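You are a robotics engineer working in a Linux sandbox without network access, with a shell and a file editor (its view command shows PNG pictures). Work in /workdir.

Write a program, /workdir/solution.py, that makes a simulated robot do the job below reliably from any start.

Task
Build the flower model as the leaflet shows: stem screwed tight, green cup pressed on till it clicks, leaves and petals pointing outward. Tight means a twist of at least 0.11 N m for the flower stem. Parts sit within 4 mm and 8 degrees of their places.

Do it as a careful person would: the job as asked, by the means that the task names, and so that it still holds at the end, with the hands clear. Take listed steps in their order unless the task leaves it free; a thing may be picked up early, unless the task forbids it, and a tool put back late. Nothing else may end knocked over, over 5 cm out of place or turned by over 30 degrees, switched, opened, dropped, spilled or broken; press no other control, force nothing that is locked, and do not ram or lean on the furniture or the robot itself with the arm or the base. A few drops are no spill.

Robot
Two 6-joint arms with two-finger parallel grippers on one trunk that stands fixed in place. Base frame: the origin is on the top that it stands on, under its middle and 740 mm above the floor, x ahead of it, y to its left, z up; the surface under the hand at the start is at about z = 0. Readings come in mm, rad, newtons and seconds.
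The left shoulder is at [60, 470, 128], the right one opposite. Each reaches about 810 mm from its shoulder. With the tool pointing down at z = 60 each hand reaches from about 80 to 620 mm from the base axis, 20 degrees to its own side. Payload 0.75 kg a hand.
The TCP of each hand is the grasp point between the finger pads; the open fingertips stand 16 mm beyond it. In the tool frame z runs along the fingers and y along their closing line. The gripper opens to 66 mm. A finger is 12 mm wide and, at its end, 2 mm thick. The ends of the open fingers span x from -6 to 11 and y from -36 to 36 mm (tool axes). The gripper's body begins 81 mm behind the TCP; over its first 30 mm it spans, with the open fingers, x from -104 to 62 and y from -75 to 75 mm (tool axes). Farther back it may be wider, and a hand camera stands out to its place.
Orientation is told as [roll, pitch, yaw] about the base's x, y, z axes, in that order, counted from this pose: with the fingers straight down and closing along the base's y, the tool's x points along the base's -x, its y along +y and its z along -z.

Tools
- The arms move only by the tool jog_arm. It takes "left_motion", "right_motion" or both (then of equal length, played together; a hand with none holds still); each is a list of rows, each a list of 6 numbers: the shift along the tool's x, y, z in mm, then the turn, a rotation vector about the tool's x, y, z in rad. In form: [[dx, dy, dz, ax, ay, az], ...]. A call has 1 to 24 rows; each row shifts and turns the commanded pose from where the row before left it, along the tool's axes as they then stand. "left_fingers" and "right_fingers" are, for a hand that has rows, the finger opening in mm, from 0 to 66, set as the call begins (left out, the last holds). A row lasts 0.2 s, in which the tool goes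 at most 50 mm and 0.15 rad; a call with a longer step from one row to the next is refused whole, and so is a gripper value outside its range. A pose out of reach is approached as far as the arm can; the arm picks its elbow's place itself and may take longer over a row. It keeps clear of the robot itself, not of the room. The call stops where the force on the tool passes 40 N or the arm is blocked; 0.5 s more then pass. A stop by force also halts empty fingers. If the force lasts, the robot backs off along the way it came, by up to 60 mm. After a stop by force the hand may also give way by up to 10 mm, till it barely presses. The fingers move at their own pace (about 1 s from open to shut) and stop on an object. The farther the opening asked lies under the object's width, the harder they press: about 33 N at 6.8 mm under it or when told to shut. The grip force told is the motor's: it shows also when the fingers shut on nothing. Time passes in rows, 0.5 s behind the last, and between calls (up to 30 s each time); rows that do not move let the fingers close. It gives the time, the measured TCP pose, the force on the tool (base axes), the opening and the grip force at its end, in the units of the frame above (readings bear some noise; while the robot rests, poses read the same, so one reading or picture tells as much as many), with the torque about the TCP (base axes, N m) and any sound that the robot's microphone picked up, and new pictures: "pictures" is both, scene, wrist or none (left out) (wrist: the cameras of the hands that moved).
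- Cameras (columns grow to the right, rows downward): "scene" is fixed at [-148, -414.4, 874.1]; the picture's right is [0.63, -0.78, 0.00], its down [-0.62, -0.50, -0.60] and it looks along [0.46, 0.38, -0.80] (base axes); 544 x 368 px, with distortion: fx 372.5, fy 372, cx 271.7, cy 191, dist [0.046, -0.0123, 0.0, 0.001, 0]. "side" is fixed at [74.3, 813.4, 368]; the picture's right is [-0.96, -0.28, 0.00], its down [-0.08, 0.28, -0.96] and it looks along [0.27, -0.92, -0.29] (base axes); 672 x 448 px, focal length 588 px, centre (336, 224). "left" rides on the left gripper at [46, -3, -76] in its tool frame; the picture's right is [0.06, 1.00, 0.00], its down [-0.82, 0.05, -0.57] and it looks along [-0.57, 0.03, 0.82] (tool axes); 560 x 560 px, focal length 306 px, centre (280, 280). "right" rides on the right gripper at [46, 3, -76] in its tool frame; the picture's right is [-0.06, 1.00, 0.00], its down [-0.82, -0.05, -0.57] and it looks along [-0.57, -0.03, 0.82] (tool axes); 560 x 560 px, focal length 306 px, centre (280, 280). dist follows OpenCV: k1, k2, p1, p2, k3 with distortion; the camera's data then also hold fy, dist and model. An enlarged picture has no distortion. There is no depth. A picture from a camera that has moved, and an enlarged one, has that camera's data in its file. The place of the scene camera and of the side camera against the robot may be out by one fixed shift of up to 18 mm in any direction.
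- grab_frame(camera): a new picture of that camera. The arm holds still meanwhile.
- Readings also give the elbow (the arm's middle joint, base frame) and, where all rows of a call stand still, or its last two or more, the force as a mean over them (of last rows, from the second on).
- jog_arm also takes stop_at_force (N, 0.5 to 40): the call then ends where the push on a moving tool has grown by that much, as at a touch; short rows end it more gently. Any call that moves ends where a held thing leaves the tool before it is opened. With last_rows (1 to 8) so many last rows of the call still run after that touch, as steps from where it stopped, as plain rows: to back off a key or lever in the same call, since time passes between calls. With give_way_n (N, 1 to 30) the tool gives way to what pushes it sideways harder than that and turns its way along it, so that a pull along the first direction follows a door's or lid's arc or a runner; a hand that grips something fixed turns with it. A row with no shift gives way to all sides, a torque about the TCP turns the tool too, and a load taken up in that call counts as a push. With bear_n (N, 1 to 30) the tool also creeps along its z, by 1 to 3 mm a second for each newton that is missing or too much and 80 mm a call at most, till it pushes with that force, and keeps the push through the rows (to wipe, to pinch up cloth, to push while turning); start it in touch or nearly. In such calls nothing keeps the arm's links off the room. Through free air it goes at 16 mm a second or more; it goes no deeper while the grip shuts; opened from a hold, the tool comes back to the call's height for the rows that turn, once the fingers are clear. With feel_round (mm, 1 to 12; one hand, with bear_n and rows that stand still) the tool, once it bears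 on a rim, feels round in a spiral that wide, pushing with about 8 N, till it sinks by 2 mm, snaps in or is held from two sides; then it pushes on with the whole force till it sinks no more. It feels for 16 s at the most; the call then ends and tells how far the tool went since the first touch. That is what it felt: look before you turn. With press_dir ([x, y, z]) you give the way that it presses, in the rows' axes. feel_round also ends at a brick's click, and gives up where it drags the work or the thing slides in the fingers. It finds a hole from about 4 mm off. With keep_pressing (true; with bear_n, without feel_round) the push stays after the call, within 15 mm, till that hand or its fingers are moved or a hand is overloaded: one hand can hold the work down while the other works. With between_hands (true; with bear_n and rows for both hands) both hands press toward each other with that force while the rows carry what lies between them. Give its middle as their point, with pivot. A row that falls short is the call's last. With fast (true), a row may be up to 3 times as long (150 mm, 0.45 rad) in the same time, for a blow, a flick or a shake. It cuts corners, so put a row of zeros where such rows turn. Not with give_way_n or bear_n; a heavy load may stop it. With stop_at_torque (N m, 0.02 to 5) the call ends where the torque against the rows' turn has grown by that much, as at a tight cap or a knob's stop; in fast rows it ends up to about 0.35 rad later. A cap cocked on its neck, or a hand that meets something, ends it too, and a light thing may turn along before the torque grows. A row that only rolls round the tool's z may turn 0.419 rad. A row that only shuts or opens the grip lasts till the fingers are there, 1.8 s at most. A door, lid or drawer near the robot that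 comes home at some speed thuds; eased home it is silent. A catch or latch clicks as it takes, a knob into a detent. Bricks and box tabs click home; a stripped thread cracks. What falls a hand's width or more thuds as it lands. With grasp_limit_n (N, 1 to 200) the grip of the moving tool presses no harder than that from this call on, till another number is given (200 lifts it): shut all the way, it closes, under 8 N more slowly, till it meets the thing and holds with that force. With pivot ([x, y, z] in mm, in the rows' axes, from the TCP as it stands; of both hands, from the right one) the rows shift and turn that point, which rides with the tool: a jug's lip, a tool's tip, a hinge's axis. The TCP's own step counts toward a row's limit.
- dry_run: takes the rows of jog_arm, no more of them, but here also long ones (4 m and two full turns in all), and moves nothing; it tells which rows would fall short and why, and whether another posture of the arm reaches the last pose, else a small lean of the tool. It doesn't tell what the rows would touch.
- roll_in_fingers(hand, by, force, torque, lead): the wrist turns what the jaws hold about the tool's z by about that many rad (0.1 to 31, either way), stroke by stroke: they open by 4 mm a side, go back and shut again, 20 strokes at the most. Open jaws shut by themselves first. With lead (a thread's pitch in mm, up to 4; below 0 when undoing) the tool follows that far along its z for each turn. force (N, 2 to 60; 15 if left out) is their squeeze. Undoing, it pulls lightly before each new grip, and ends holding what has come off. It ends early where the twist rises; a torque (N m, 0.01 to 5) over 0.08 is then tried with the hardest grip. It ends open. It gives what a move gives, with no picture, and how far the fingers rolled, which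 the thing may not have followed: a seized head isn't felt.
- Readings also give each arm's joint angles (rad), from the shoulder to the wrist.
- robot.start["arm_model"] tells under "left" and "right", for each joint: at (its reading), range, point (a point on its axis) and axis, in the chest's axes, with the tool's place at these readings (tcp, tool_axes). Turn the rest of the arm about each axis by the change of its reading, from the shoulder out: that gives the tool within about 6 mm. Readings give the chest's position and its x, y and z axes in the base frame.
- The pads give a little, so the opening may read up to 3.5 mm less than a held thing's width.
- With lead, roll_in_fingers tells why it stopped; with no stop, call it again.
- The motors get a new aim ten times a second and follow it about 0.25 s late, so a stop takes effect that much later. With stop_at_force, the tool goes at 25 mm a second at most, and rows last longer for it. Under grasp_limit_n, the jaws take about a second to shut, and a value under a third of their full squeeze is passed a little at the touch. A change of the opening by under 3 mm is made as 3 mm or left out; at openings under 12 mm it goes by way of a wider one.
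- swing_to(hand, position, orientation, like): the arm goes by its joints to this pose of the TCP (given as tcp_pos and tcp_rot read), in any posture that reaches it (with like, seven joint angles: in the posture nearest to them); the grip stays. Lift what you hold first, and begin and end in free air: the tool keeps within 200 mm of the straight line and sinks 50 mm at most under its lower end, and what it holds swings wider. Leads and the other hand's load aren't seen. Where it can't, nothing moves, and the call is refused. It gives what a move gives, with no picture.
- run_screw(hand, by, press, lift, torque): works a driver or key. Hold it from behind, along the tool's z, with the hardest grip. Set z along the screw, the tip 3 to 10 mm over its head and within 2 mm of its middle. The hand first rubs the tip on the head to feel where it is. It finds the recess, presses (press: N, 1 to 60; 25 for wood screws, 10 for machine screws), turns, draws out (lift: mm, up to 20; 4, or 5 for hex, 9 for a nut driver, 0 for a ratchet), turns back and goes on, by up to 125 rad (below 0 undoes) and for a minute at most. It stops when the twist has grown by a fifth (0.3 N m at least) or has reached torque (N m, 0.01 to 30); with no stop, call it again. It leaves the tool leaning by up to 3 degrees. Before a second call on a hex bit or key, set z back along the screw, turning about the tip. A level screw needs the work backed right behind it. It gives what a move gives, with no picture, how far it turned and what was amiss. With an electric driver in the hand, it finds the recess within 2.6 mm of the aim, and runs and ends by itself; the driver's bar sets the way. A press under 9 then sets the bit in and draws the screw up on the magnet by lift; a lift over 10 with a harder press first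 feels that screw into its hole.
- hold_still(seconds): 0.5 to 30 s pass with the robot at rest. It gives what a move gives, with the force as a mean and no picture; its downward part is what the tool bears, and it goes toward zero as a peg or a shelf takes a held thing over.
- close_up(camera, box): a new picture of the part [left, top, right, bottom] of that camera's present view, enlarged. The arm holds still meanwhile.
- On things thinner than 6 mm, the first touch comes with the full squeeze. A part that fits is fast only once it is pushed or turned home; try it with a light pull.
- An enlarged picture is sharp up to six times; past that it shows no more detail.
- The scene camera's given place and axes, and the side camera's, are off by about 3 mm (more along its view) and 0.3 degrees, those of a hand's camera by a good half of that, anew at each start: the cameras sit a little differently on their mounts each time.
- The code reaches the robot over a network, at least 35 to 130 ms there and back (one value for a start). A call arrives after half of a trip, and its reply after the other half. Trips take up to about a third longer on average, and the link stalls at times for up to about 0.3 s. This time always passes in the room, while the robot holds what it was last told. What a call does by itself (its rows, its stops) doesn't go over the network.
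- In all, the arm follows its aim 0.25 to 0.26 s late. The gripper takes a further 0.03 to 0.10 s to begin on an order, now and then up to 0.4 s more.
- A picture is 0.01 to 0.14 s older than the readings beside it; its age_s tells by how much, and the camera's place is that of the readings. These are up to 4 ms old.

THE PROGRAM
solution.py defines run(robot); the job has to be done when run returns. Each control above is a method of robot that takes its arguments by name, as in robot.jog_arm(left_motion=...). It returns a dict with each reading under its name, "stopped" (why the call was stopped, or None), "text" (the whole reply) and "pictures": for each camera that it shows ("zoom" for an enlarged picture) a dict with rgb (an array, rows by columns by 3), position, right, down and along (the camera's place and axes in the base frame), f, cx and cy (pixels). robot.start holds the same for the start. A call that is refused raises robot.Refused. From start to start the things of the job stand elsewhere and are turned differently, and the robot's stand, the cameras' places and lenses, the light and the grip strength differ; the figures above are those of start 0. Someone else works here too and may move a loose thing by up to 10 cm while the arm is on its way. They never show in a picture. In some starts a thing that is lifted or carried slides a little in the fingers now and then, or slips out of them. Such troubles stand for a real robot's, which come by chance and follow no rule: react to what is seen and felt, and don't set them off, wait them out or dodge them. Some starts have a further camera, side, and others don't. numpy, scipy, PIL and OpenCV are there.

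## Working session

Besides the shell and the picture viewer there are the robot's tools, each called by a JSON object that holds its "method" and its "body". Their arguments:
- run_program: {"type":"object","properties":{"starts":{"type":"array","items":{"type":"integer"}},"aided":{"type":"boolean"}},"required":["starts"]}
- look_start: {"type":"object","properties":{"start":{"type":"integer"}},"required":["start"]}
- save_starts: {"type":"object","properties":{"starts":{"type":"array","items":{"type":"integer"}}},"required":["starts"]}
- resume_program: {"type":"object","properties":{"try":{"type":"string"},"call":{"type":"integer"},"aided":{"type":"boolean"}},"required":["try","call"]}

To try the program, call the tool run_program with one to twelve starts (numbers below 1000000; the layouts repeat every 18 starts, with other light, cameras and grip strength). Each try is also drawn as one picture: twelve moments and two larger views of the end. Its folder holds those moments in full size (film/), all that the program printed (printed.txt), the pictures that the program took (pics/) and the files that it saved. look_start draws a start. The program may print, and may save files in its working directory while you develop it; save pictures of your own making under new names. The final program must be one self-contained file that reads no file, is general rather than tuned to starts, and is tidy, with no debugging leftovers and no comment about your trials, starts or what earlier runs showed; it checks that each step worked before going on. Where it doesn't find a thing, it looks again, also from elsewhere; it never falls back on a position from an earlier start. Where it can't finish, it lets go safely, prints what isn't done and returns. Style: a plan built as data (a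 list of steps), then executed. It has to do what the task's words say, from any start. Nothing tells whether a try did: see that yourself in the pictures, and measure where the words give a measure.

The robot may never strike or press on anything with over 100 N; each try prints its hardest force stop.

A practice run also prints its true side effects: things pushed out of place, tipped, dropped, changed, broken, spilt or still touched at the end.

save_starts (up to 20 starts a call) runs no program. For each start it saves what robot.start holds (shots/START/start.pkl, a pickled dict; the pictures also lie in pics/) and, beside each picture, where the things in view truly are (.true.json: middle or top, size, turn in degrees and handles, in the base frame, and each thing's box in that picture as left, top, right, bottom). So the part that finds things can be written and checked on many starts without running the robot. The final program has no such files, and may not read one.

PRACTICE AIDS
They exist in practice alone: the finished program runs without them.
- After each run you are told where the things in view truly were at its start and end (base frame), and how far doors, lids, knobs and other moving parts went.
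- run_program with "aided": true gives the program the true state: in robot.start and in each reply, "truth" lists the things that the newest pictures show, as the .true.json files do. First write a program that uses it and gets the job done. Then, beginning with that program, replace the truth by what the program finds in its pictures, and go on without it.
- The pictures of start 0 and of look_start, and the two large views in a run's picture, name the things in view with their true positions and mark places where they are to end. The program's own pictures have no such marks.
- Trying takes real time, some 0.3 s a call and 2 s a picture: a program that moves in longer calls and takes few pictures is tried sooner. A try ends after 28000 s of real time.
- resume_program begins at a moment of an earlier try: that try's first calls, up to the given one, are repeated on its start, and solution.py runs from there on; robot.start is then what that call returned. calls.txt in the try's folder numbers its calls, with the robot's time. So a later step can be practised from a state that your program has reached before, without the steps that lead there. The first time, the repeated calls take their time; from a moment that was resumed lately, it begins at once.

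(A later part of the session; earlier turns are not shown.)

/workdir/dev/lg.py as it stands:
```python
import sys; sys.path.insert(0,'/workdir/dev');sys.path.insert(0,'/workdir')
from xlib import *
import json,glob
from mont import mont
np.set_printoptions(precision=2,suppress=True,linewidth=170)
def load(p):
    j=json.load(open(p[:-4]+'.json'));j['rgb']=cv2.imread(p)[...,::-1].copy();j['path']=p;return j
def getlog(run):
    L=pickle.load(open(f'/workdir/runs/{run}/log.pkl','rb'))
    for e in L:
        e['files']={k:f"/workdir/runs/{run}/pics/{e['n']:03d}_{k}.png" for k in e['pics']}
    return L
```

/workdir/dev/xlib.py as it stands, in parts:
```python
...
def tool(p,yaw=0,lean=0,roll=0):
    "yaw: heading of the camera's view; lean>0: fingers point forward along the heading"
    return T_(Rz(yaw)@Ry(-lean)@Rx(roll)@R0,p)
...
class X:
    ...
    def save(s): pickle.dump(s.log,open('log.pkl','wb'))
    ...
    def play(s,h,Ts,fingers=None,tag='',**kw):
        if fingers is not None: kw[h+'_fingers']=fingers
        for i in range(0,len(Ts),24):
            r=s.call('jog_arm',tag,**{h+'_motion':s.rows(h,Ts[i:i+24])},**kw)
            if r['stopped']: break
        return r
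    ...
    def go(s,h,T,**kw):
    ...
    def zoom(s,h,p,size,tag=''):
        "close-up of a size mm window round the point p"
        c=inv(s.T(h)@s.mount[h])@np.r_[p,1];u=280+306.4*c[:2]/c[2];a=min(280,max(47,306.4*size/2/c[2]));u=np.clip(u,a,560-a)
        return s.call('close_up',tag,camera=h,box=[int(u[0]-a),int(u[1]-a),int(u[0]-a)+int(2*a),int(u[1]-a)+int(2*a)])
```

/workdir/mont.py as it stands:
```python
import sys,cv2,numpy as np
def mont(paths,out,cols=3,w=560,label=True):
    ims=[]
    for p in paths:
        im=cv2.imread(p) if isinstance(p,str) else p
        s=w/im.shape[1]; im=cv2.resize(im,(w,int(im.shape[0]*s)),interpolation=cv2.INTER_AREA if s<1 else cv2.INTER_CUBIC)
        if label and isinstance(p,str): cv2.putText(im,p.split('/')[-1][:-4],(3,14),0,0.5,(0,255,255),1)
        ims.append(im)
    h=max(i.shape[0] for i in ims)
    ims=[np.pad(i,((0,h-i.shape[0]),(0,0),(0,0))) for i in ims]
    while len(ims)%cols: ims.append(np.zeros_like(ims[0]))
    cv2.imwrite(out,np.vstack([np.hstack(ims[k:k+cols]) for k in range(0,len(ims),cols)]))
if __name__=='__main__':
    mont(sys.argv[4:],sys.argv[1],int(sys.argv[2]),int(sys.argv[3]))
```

View /workdir/v/a.png

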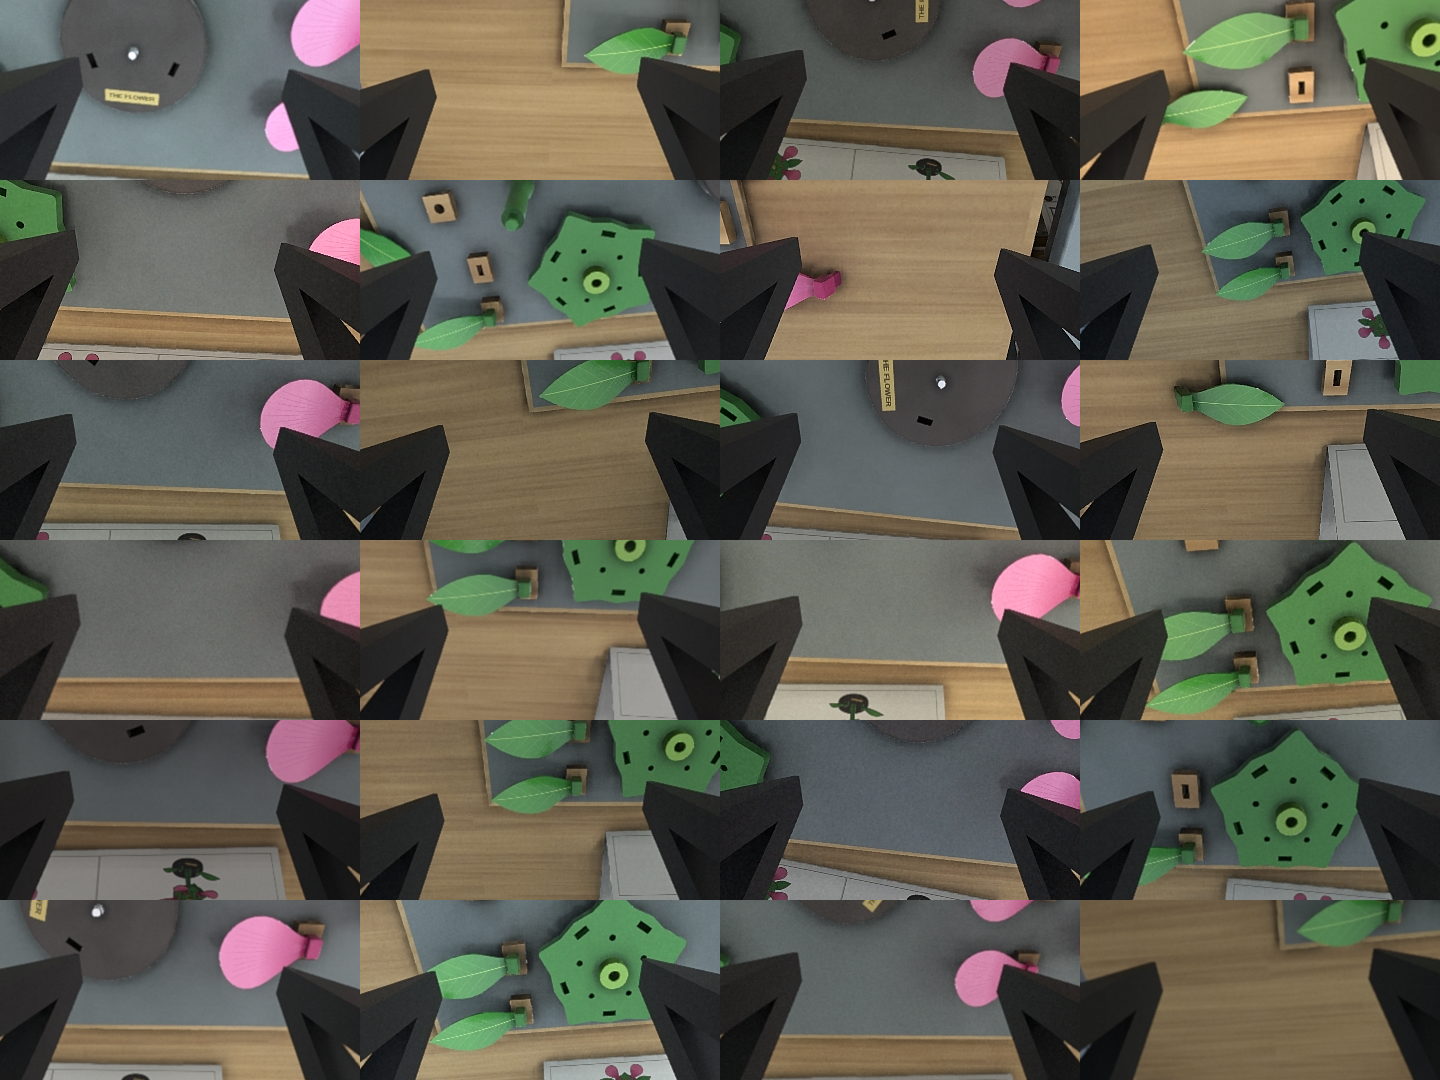

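View /workdir/v/b.png

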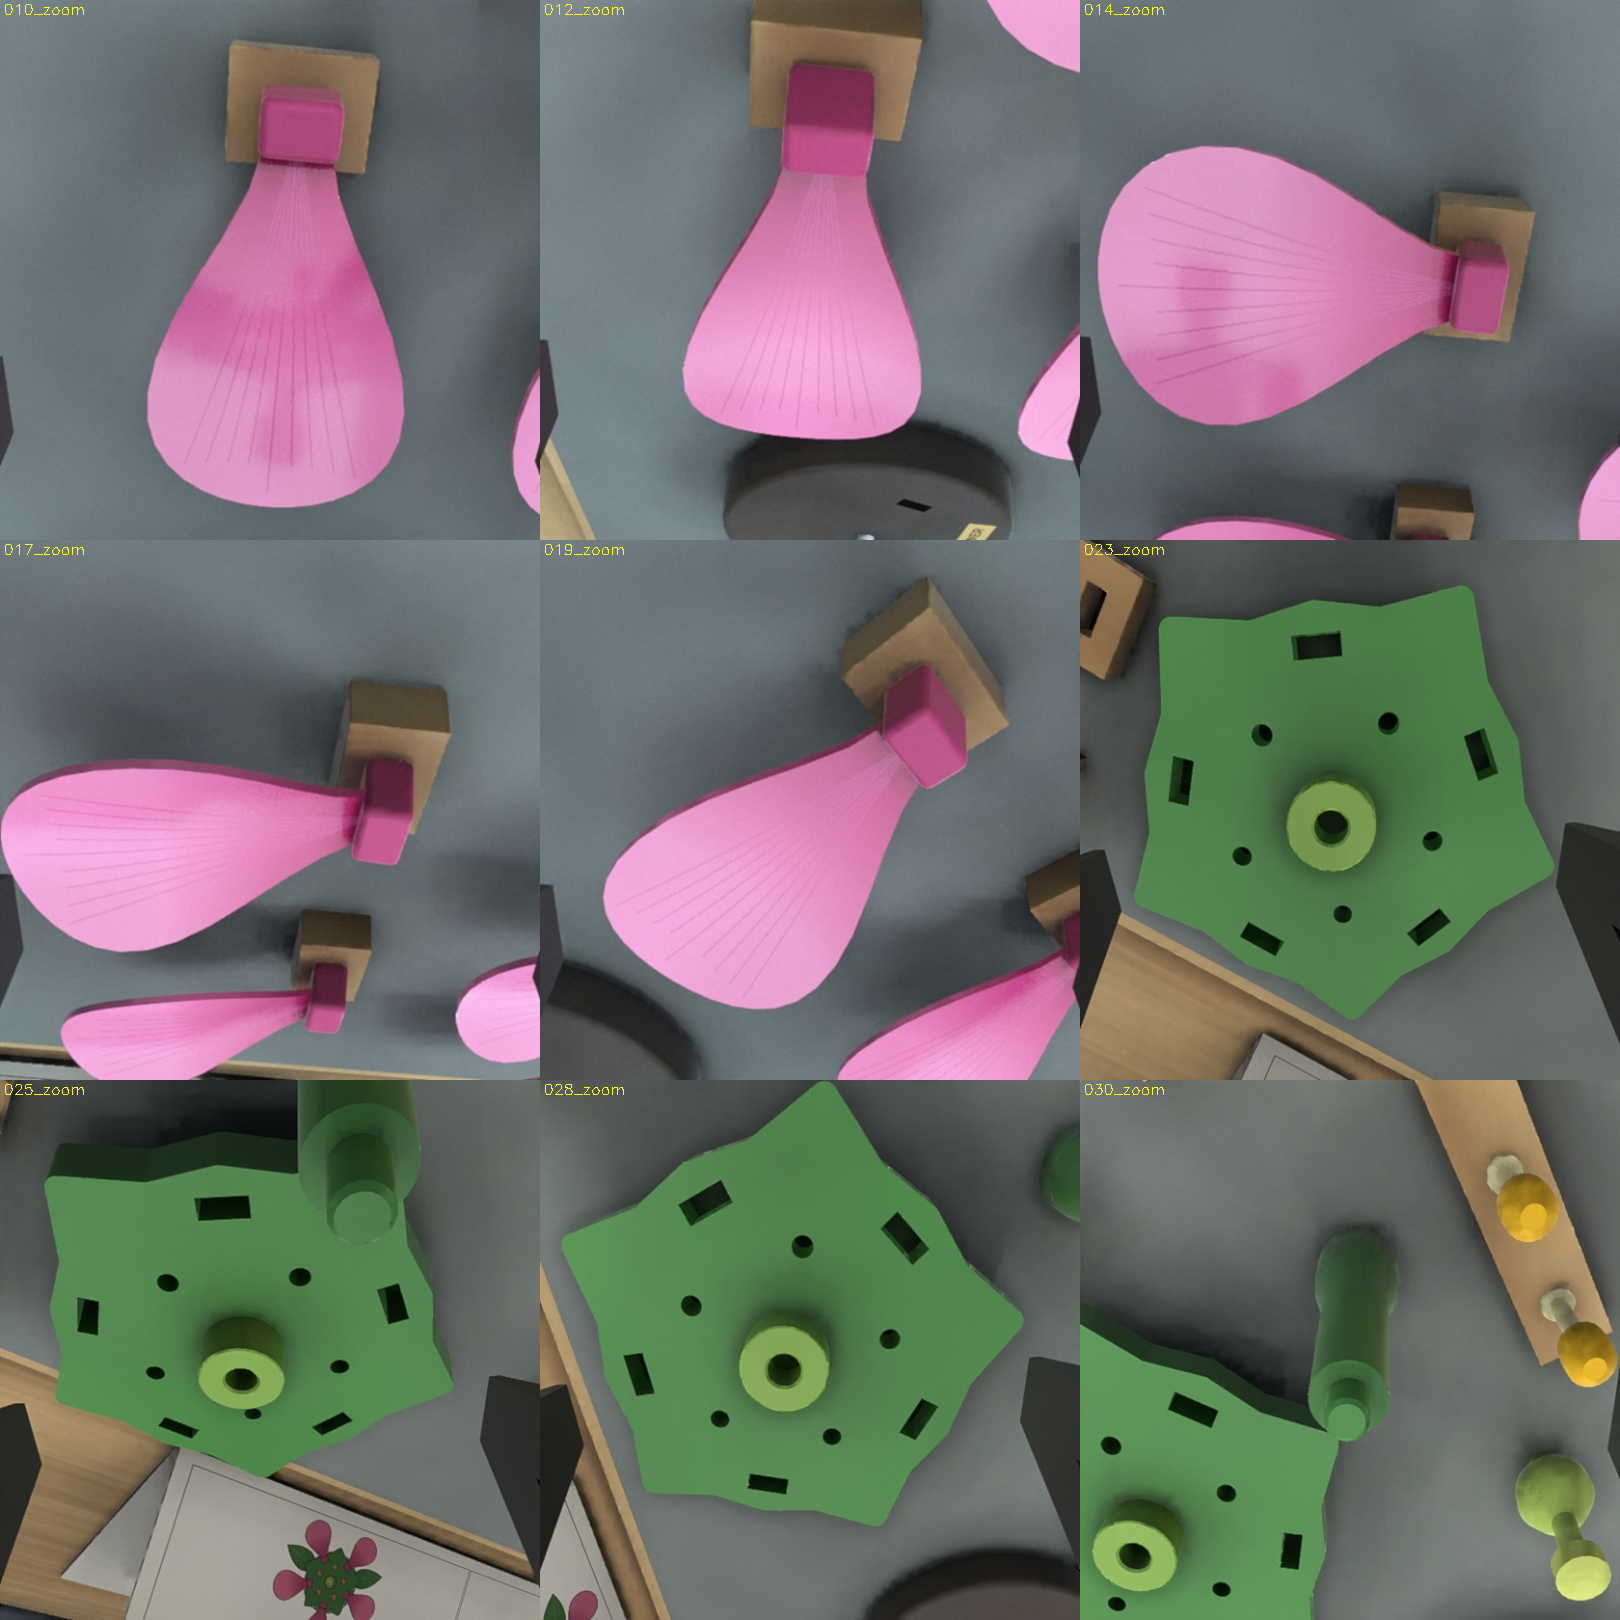

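View /workdir/v/c.png

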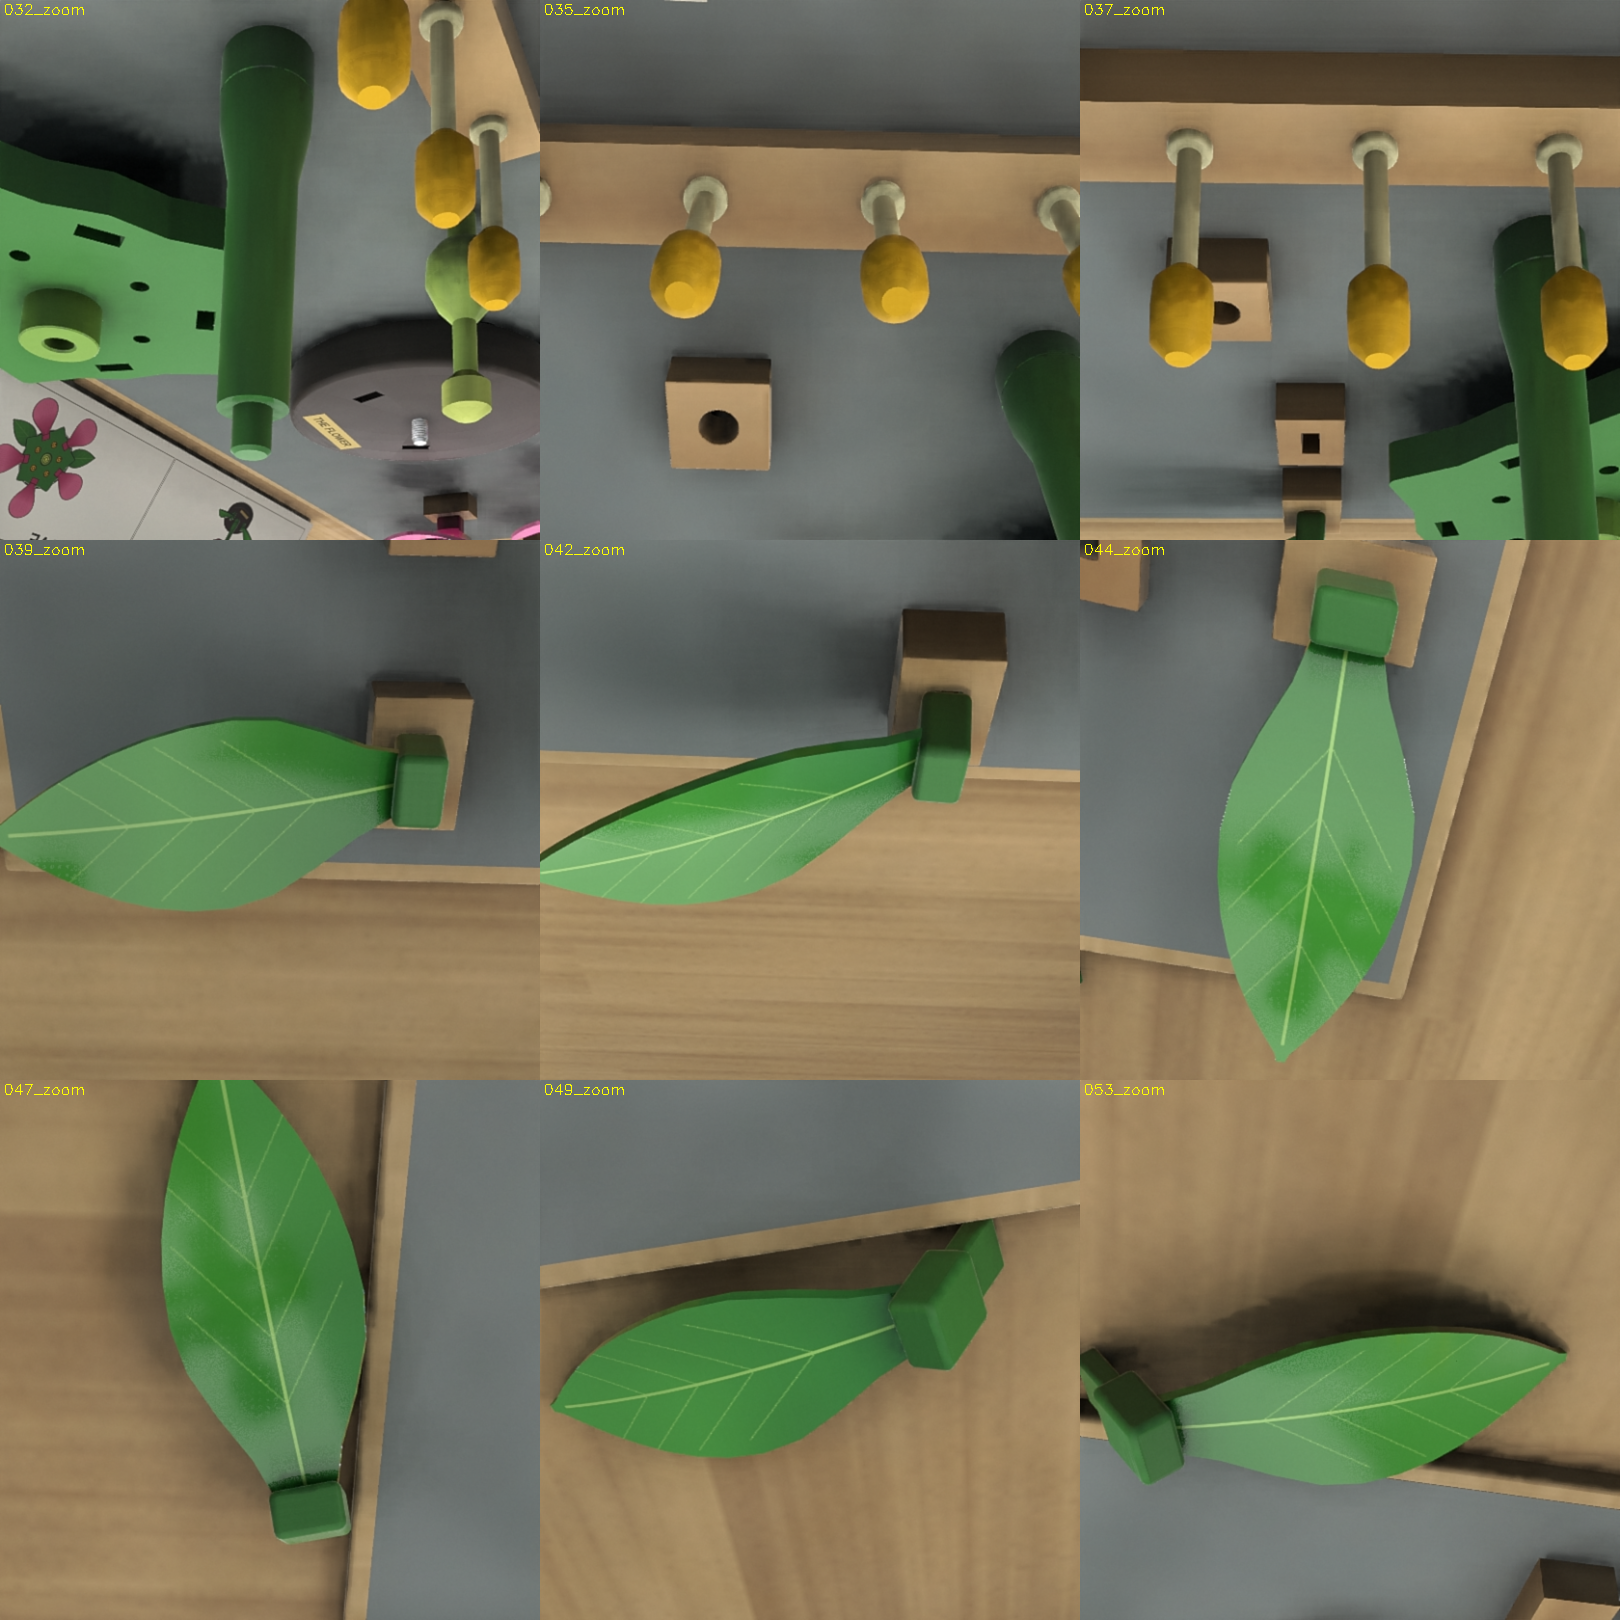

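```bash
cd /workdir; rm v/?.png; ls runs/004_start7/pics/*.png | sed 's/.*\///' | head -30 | tr '\n' ' '; head -14 runs/004_start7/calls.txt | tr '\n' ';'; python3 - <<'EOF'
import re
s=open('/workdir/dev/lg.py').read()
s=s[:s.index('def getlog')]+'''def getlog(run):
    L=pickle.load(open(f'/workdir/runs/{run}/log.pkl','rb'))
    F={}
    for f in sorted(glob.glob(f'/workdir/runs/{run}/pics/*.png')):
        n,k=f.split('/')[-1][:-4].split('_')
        if int(n): F.setdefault(k,[]).append(f)
    for e in L:
        e['files']={k:F[k].pop(0) for k in e['pics']}
    return L
'''
open('/workdir/dev/lg.py','w').write(s)
import sys; sys.path.insert(0,'/workdir/dev')
from lg import *
L=getlog('004_start7')
L2=getlog('004_start13')
Z=[e['files']['zoom'] for e in L if 'zoom' in e['files'] and e['tag'].startswith('side')]
mont(Z[:6],'v/a.png',3,500)
Z=[e['files']['zoom'] for e in L+L2 if 'zoom' in e['files'] and e['tag'].startswith('model')]
print(len(Z))
mont(Z[:24]+[e['files']['zoom'] for e in L if 'zoom' in e['files'] and e['tag']=='finger'],'v/b.png',6,260)
EOF
```

```text
000_left.png 000_right.png 000_scene.png 000_side.png 001_left.png 002_zoom.png 003_left.png 004_zoom.png 005_left.png 007_zoom.png 008_left.png 009_zoom.png 011_zoom.png 012_zoom.png 013_zoom.png 014_zoom.png 015_zoom.png 016_zoom.png 017_zoom.png 018_zoom.png 019_zoom.png 020_left.png 022_zoom.png 023_left.png 024_zoom.png 025_left.png 027_left.png 028_zoom.png 029_left.png 030_zoom.png 1 1.8 s jog_arm;2 1.9 s close_up;3 4.0 s jog_arm;4 4.1 s close_up;5 6.3 s jog_arm;6 6.3 s close_up;7 8.3 s jog_arm;8 8.4 s close_up;9 10.6 s jog_arm;10 10.6 s close_up;11 10.7 s close_up;12 10.8 s close_up;13 10.8 s close_up;14 10.9 s close_up;28
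```

View /workdir/v/a.png

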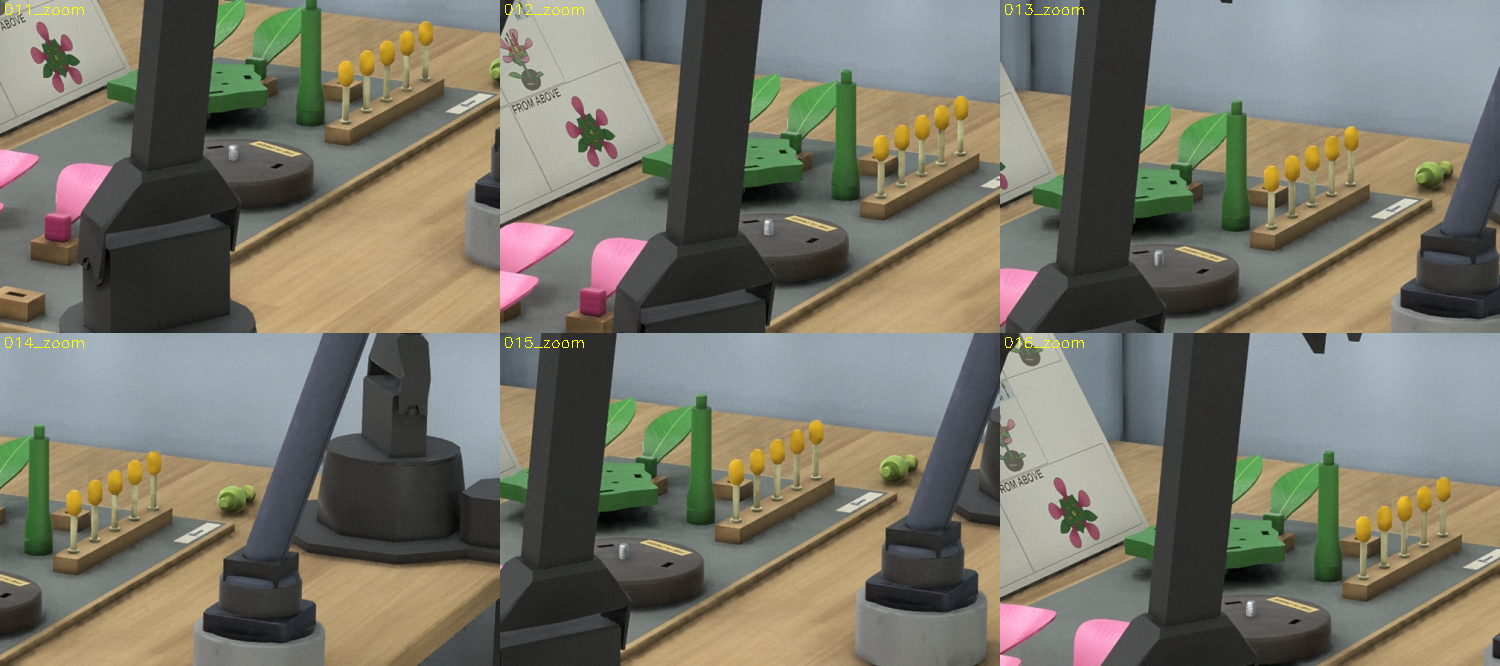

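View /workdir/v/b.png

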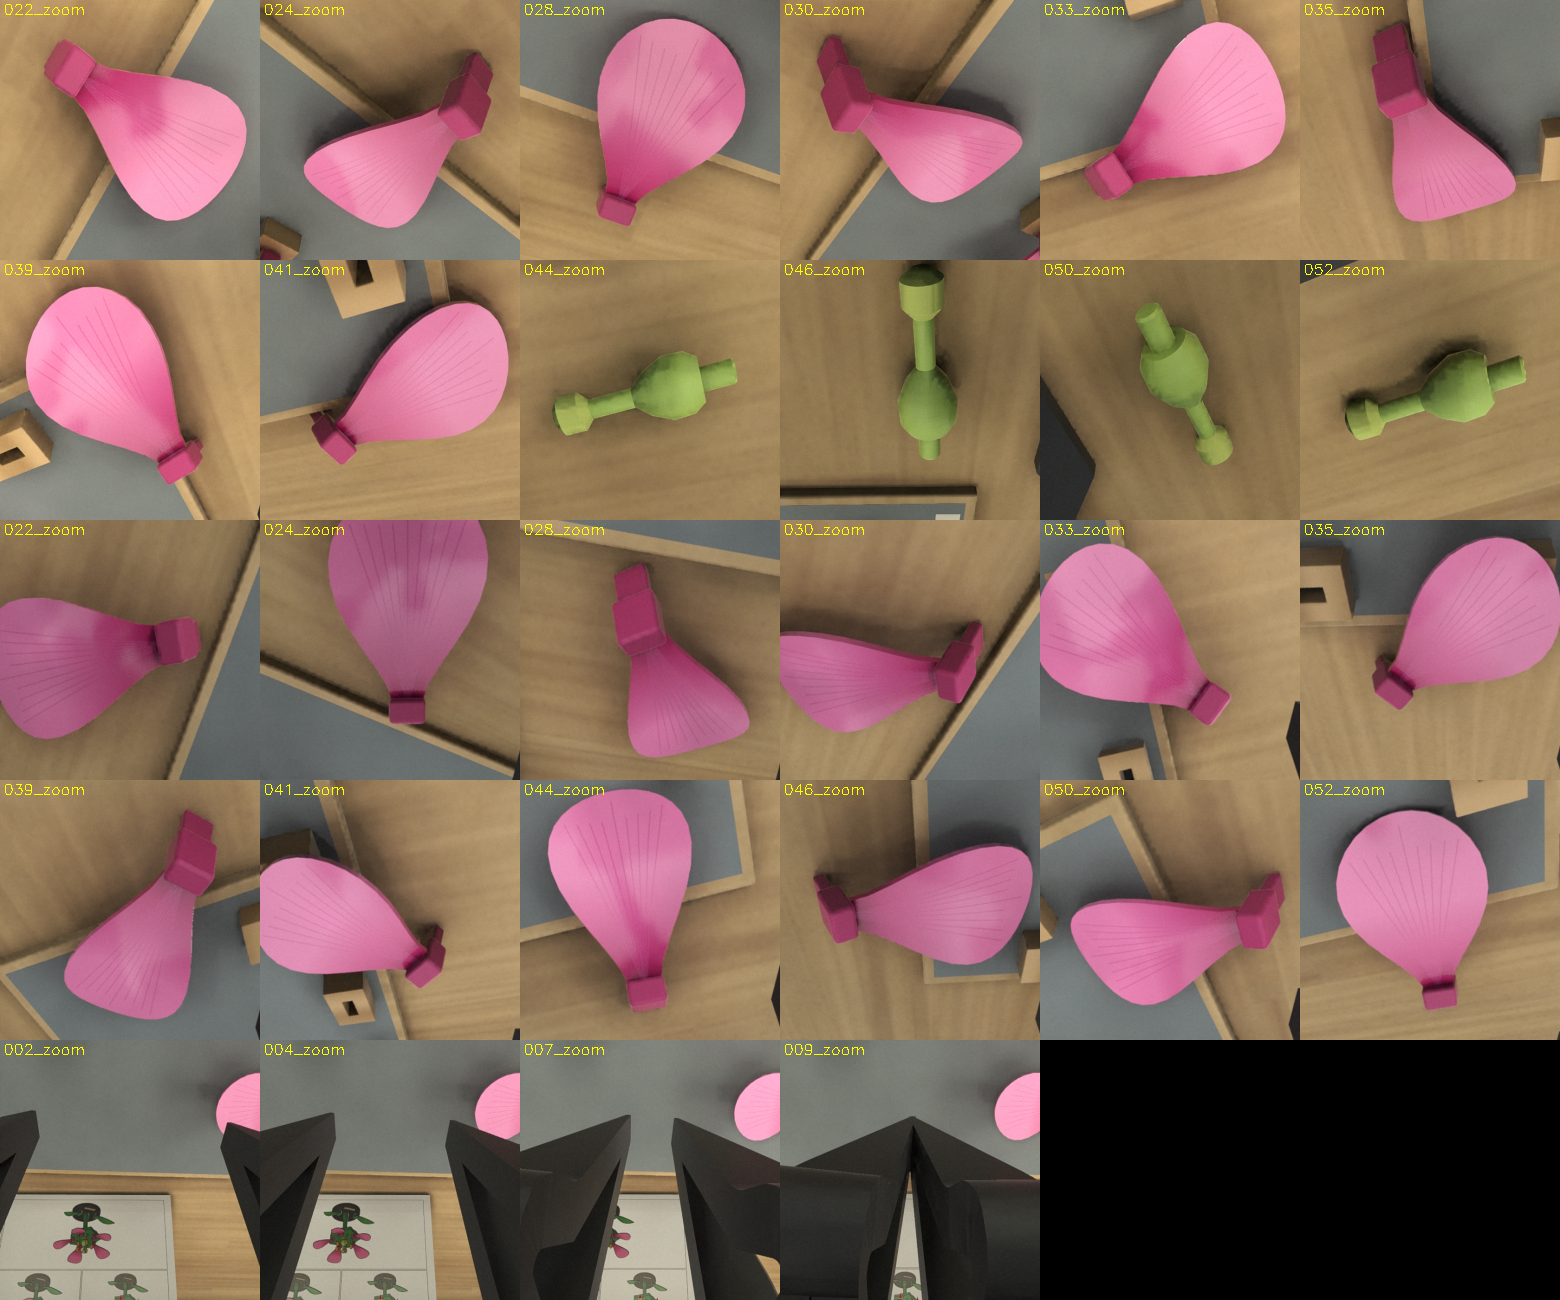

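```bash
cd /workdir; rm -f v/?.png; cat > solution.py <<'EOF'
import sys; sys.path.insert(0,'/workdir/dev')
from xlib import *
D=np.pi/180
def run(robot):
    x=X(robot)
    x.go('left',tool([300,200,260],-90*D,50*D))
    x.go('right',tool([300,-130,190],0,0),fingers=18)
    x.play('left',[x.cmd['left']]*2,pictures='wrist',tag='hand')
    x.zoom('left',[300,-130,270],260,tag='hand')
    x.zoom('left',[300,-130,215],110,tag='hand')
    x.go('right',tool([300,-130,190],90*D,0))
    x.zoom('left',[300,-130,270],260,tag='hand')
    x.go('right',tool([300,-130,190],-90*D,0))
    x.zoom('left',[300,-130,270],260,tag='hand')
    x.zoom('left',[300,-130,215],110,tag='hand')
    x.go('right',tool([300,-330,260],0,0))
    x.go('left',tool([330,60,150],-90*D,55*D))
    x.go('left',tool([330,20,100],-90*D,60*D),pictures='wrist')
    x.zoom('left',[400,-195,30],170,tag='hand')
    x.zoom('left',[305,-230,66],135,tag='hand')
    x.zoom('left',[253,-195,44],90,tag='hand')
    x.save()
EOF
```

```text
(no output)
```

{"method": "run_program", "body": {"starts": [0]}}

```text
start 0: the program ran to its end; ended at 21 s after 16 calls; force stops 0; side effects: none; picture: runs/005_start0/film.png
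truly, at the start (base frame, mm): flower model base middle [338.0, -11.0, 26.0], turned 87.0 degrees; model petal middle [213.0, 347.0, 5.0], turned 25.0 degrees; model petal middle [345.0, 284.0, 35.0], turned -90.0 degrees; model petal middle [430.0, 284.0, 35.0], turned -90.0 degrees; model petal middle [300.0, 164.0, 35.0], turned -90.0 degrees; model petal middle [390.0, 164.0, 35.0], turned -90.0 degrees; model leaf middle [460.0, -340.0, 41.0], turned -90.0 degrees; model leaf middle [341.0, -431.0, 3.0], turned -166.0 degrees; model stamen middle [253.0, -195.0, 44.0], turned -90.0 degrees; model stamen middle [253.0, -237.0, 44.0], turned -90.0 degrees; model stamen middle [253.0, -279.0, 44.0], turned -90.0 degrees; model stamen middle [253.0, -321.0, 44.0], turned -90.0 degrees; model stamen middle [253.0, -363.0, 44.0], turned -90.0 degrees; model pistil middle [278.0, -137.0, 47.0], turned 37.0 degrees; flower stem middle [305.0, -230.0, 67.0], turned -90.0 degrees; sepal cup middle [400.0, -195.0, 34.0], turned -90.0 degrees
truly, at the end (base frame, mm): flower model base middle [338.0, -11.0, 26.0], turned 87.0 degrees; model petal middle [213.0, 347.0, 5.0], turned 25.0 degrees; model petal middle [345.0, 284.0, 35.0], turned -90.0 degrees; model petal middle [430.0, 284.0, 35.0], turned -90.0 degrees; model petal middle [300.0, 164.0, 35.0], turned -90.0 degrees; model petal middle [390.0, 164.0, 35.0], turned -90.0 degrees; model leaf middle [460.0, -340.0, 41.0], turned -90.0 degrees; model leaf middle [341.0, -431.0, 3.0], turned -166.0 degrees; model stamen middle [253.0, -195.0, 44.0], turned -90.0 degrees; model stamen middle [253.0, -237.0, 44.0], turned -90.0 degrees; model stamen middle [253.0, -279.0, 44.0], turned -90.0 degrees; model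 stamen middle [253.0, -321.0, 44.0], turned -90.0 degrees; model stamen middle [253.0, -363.0, 44.0], turned -90.0 degrees; model pistil middle [278.0, -137.0, 47.0], turned 37.0 degrees; flower stem middle [305.0, -230.0, 67.0], turned -90.0 degrees; sepal cup middle [400.0, -195.0, 34.0], turned -90.0 degrees
```

```bash
cd /workdir; python3 mont.py v/a.png 4 420 runs/005_start0/pics/*zoom.png
```

```text
(no output)
```

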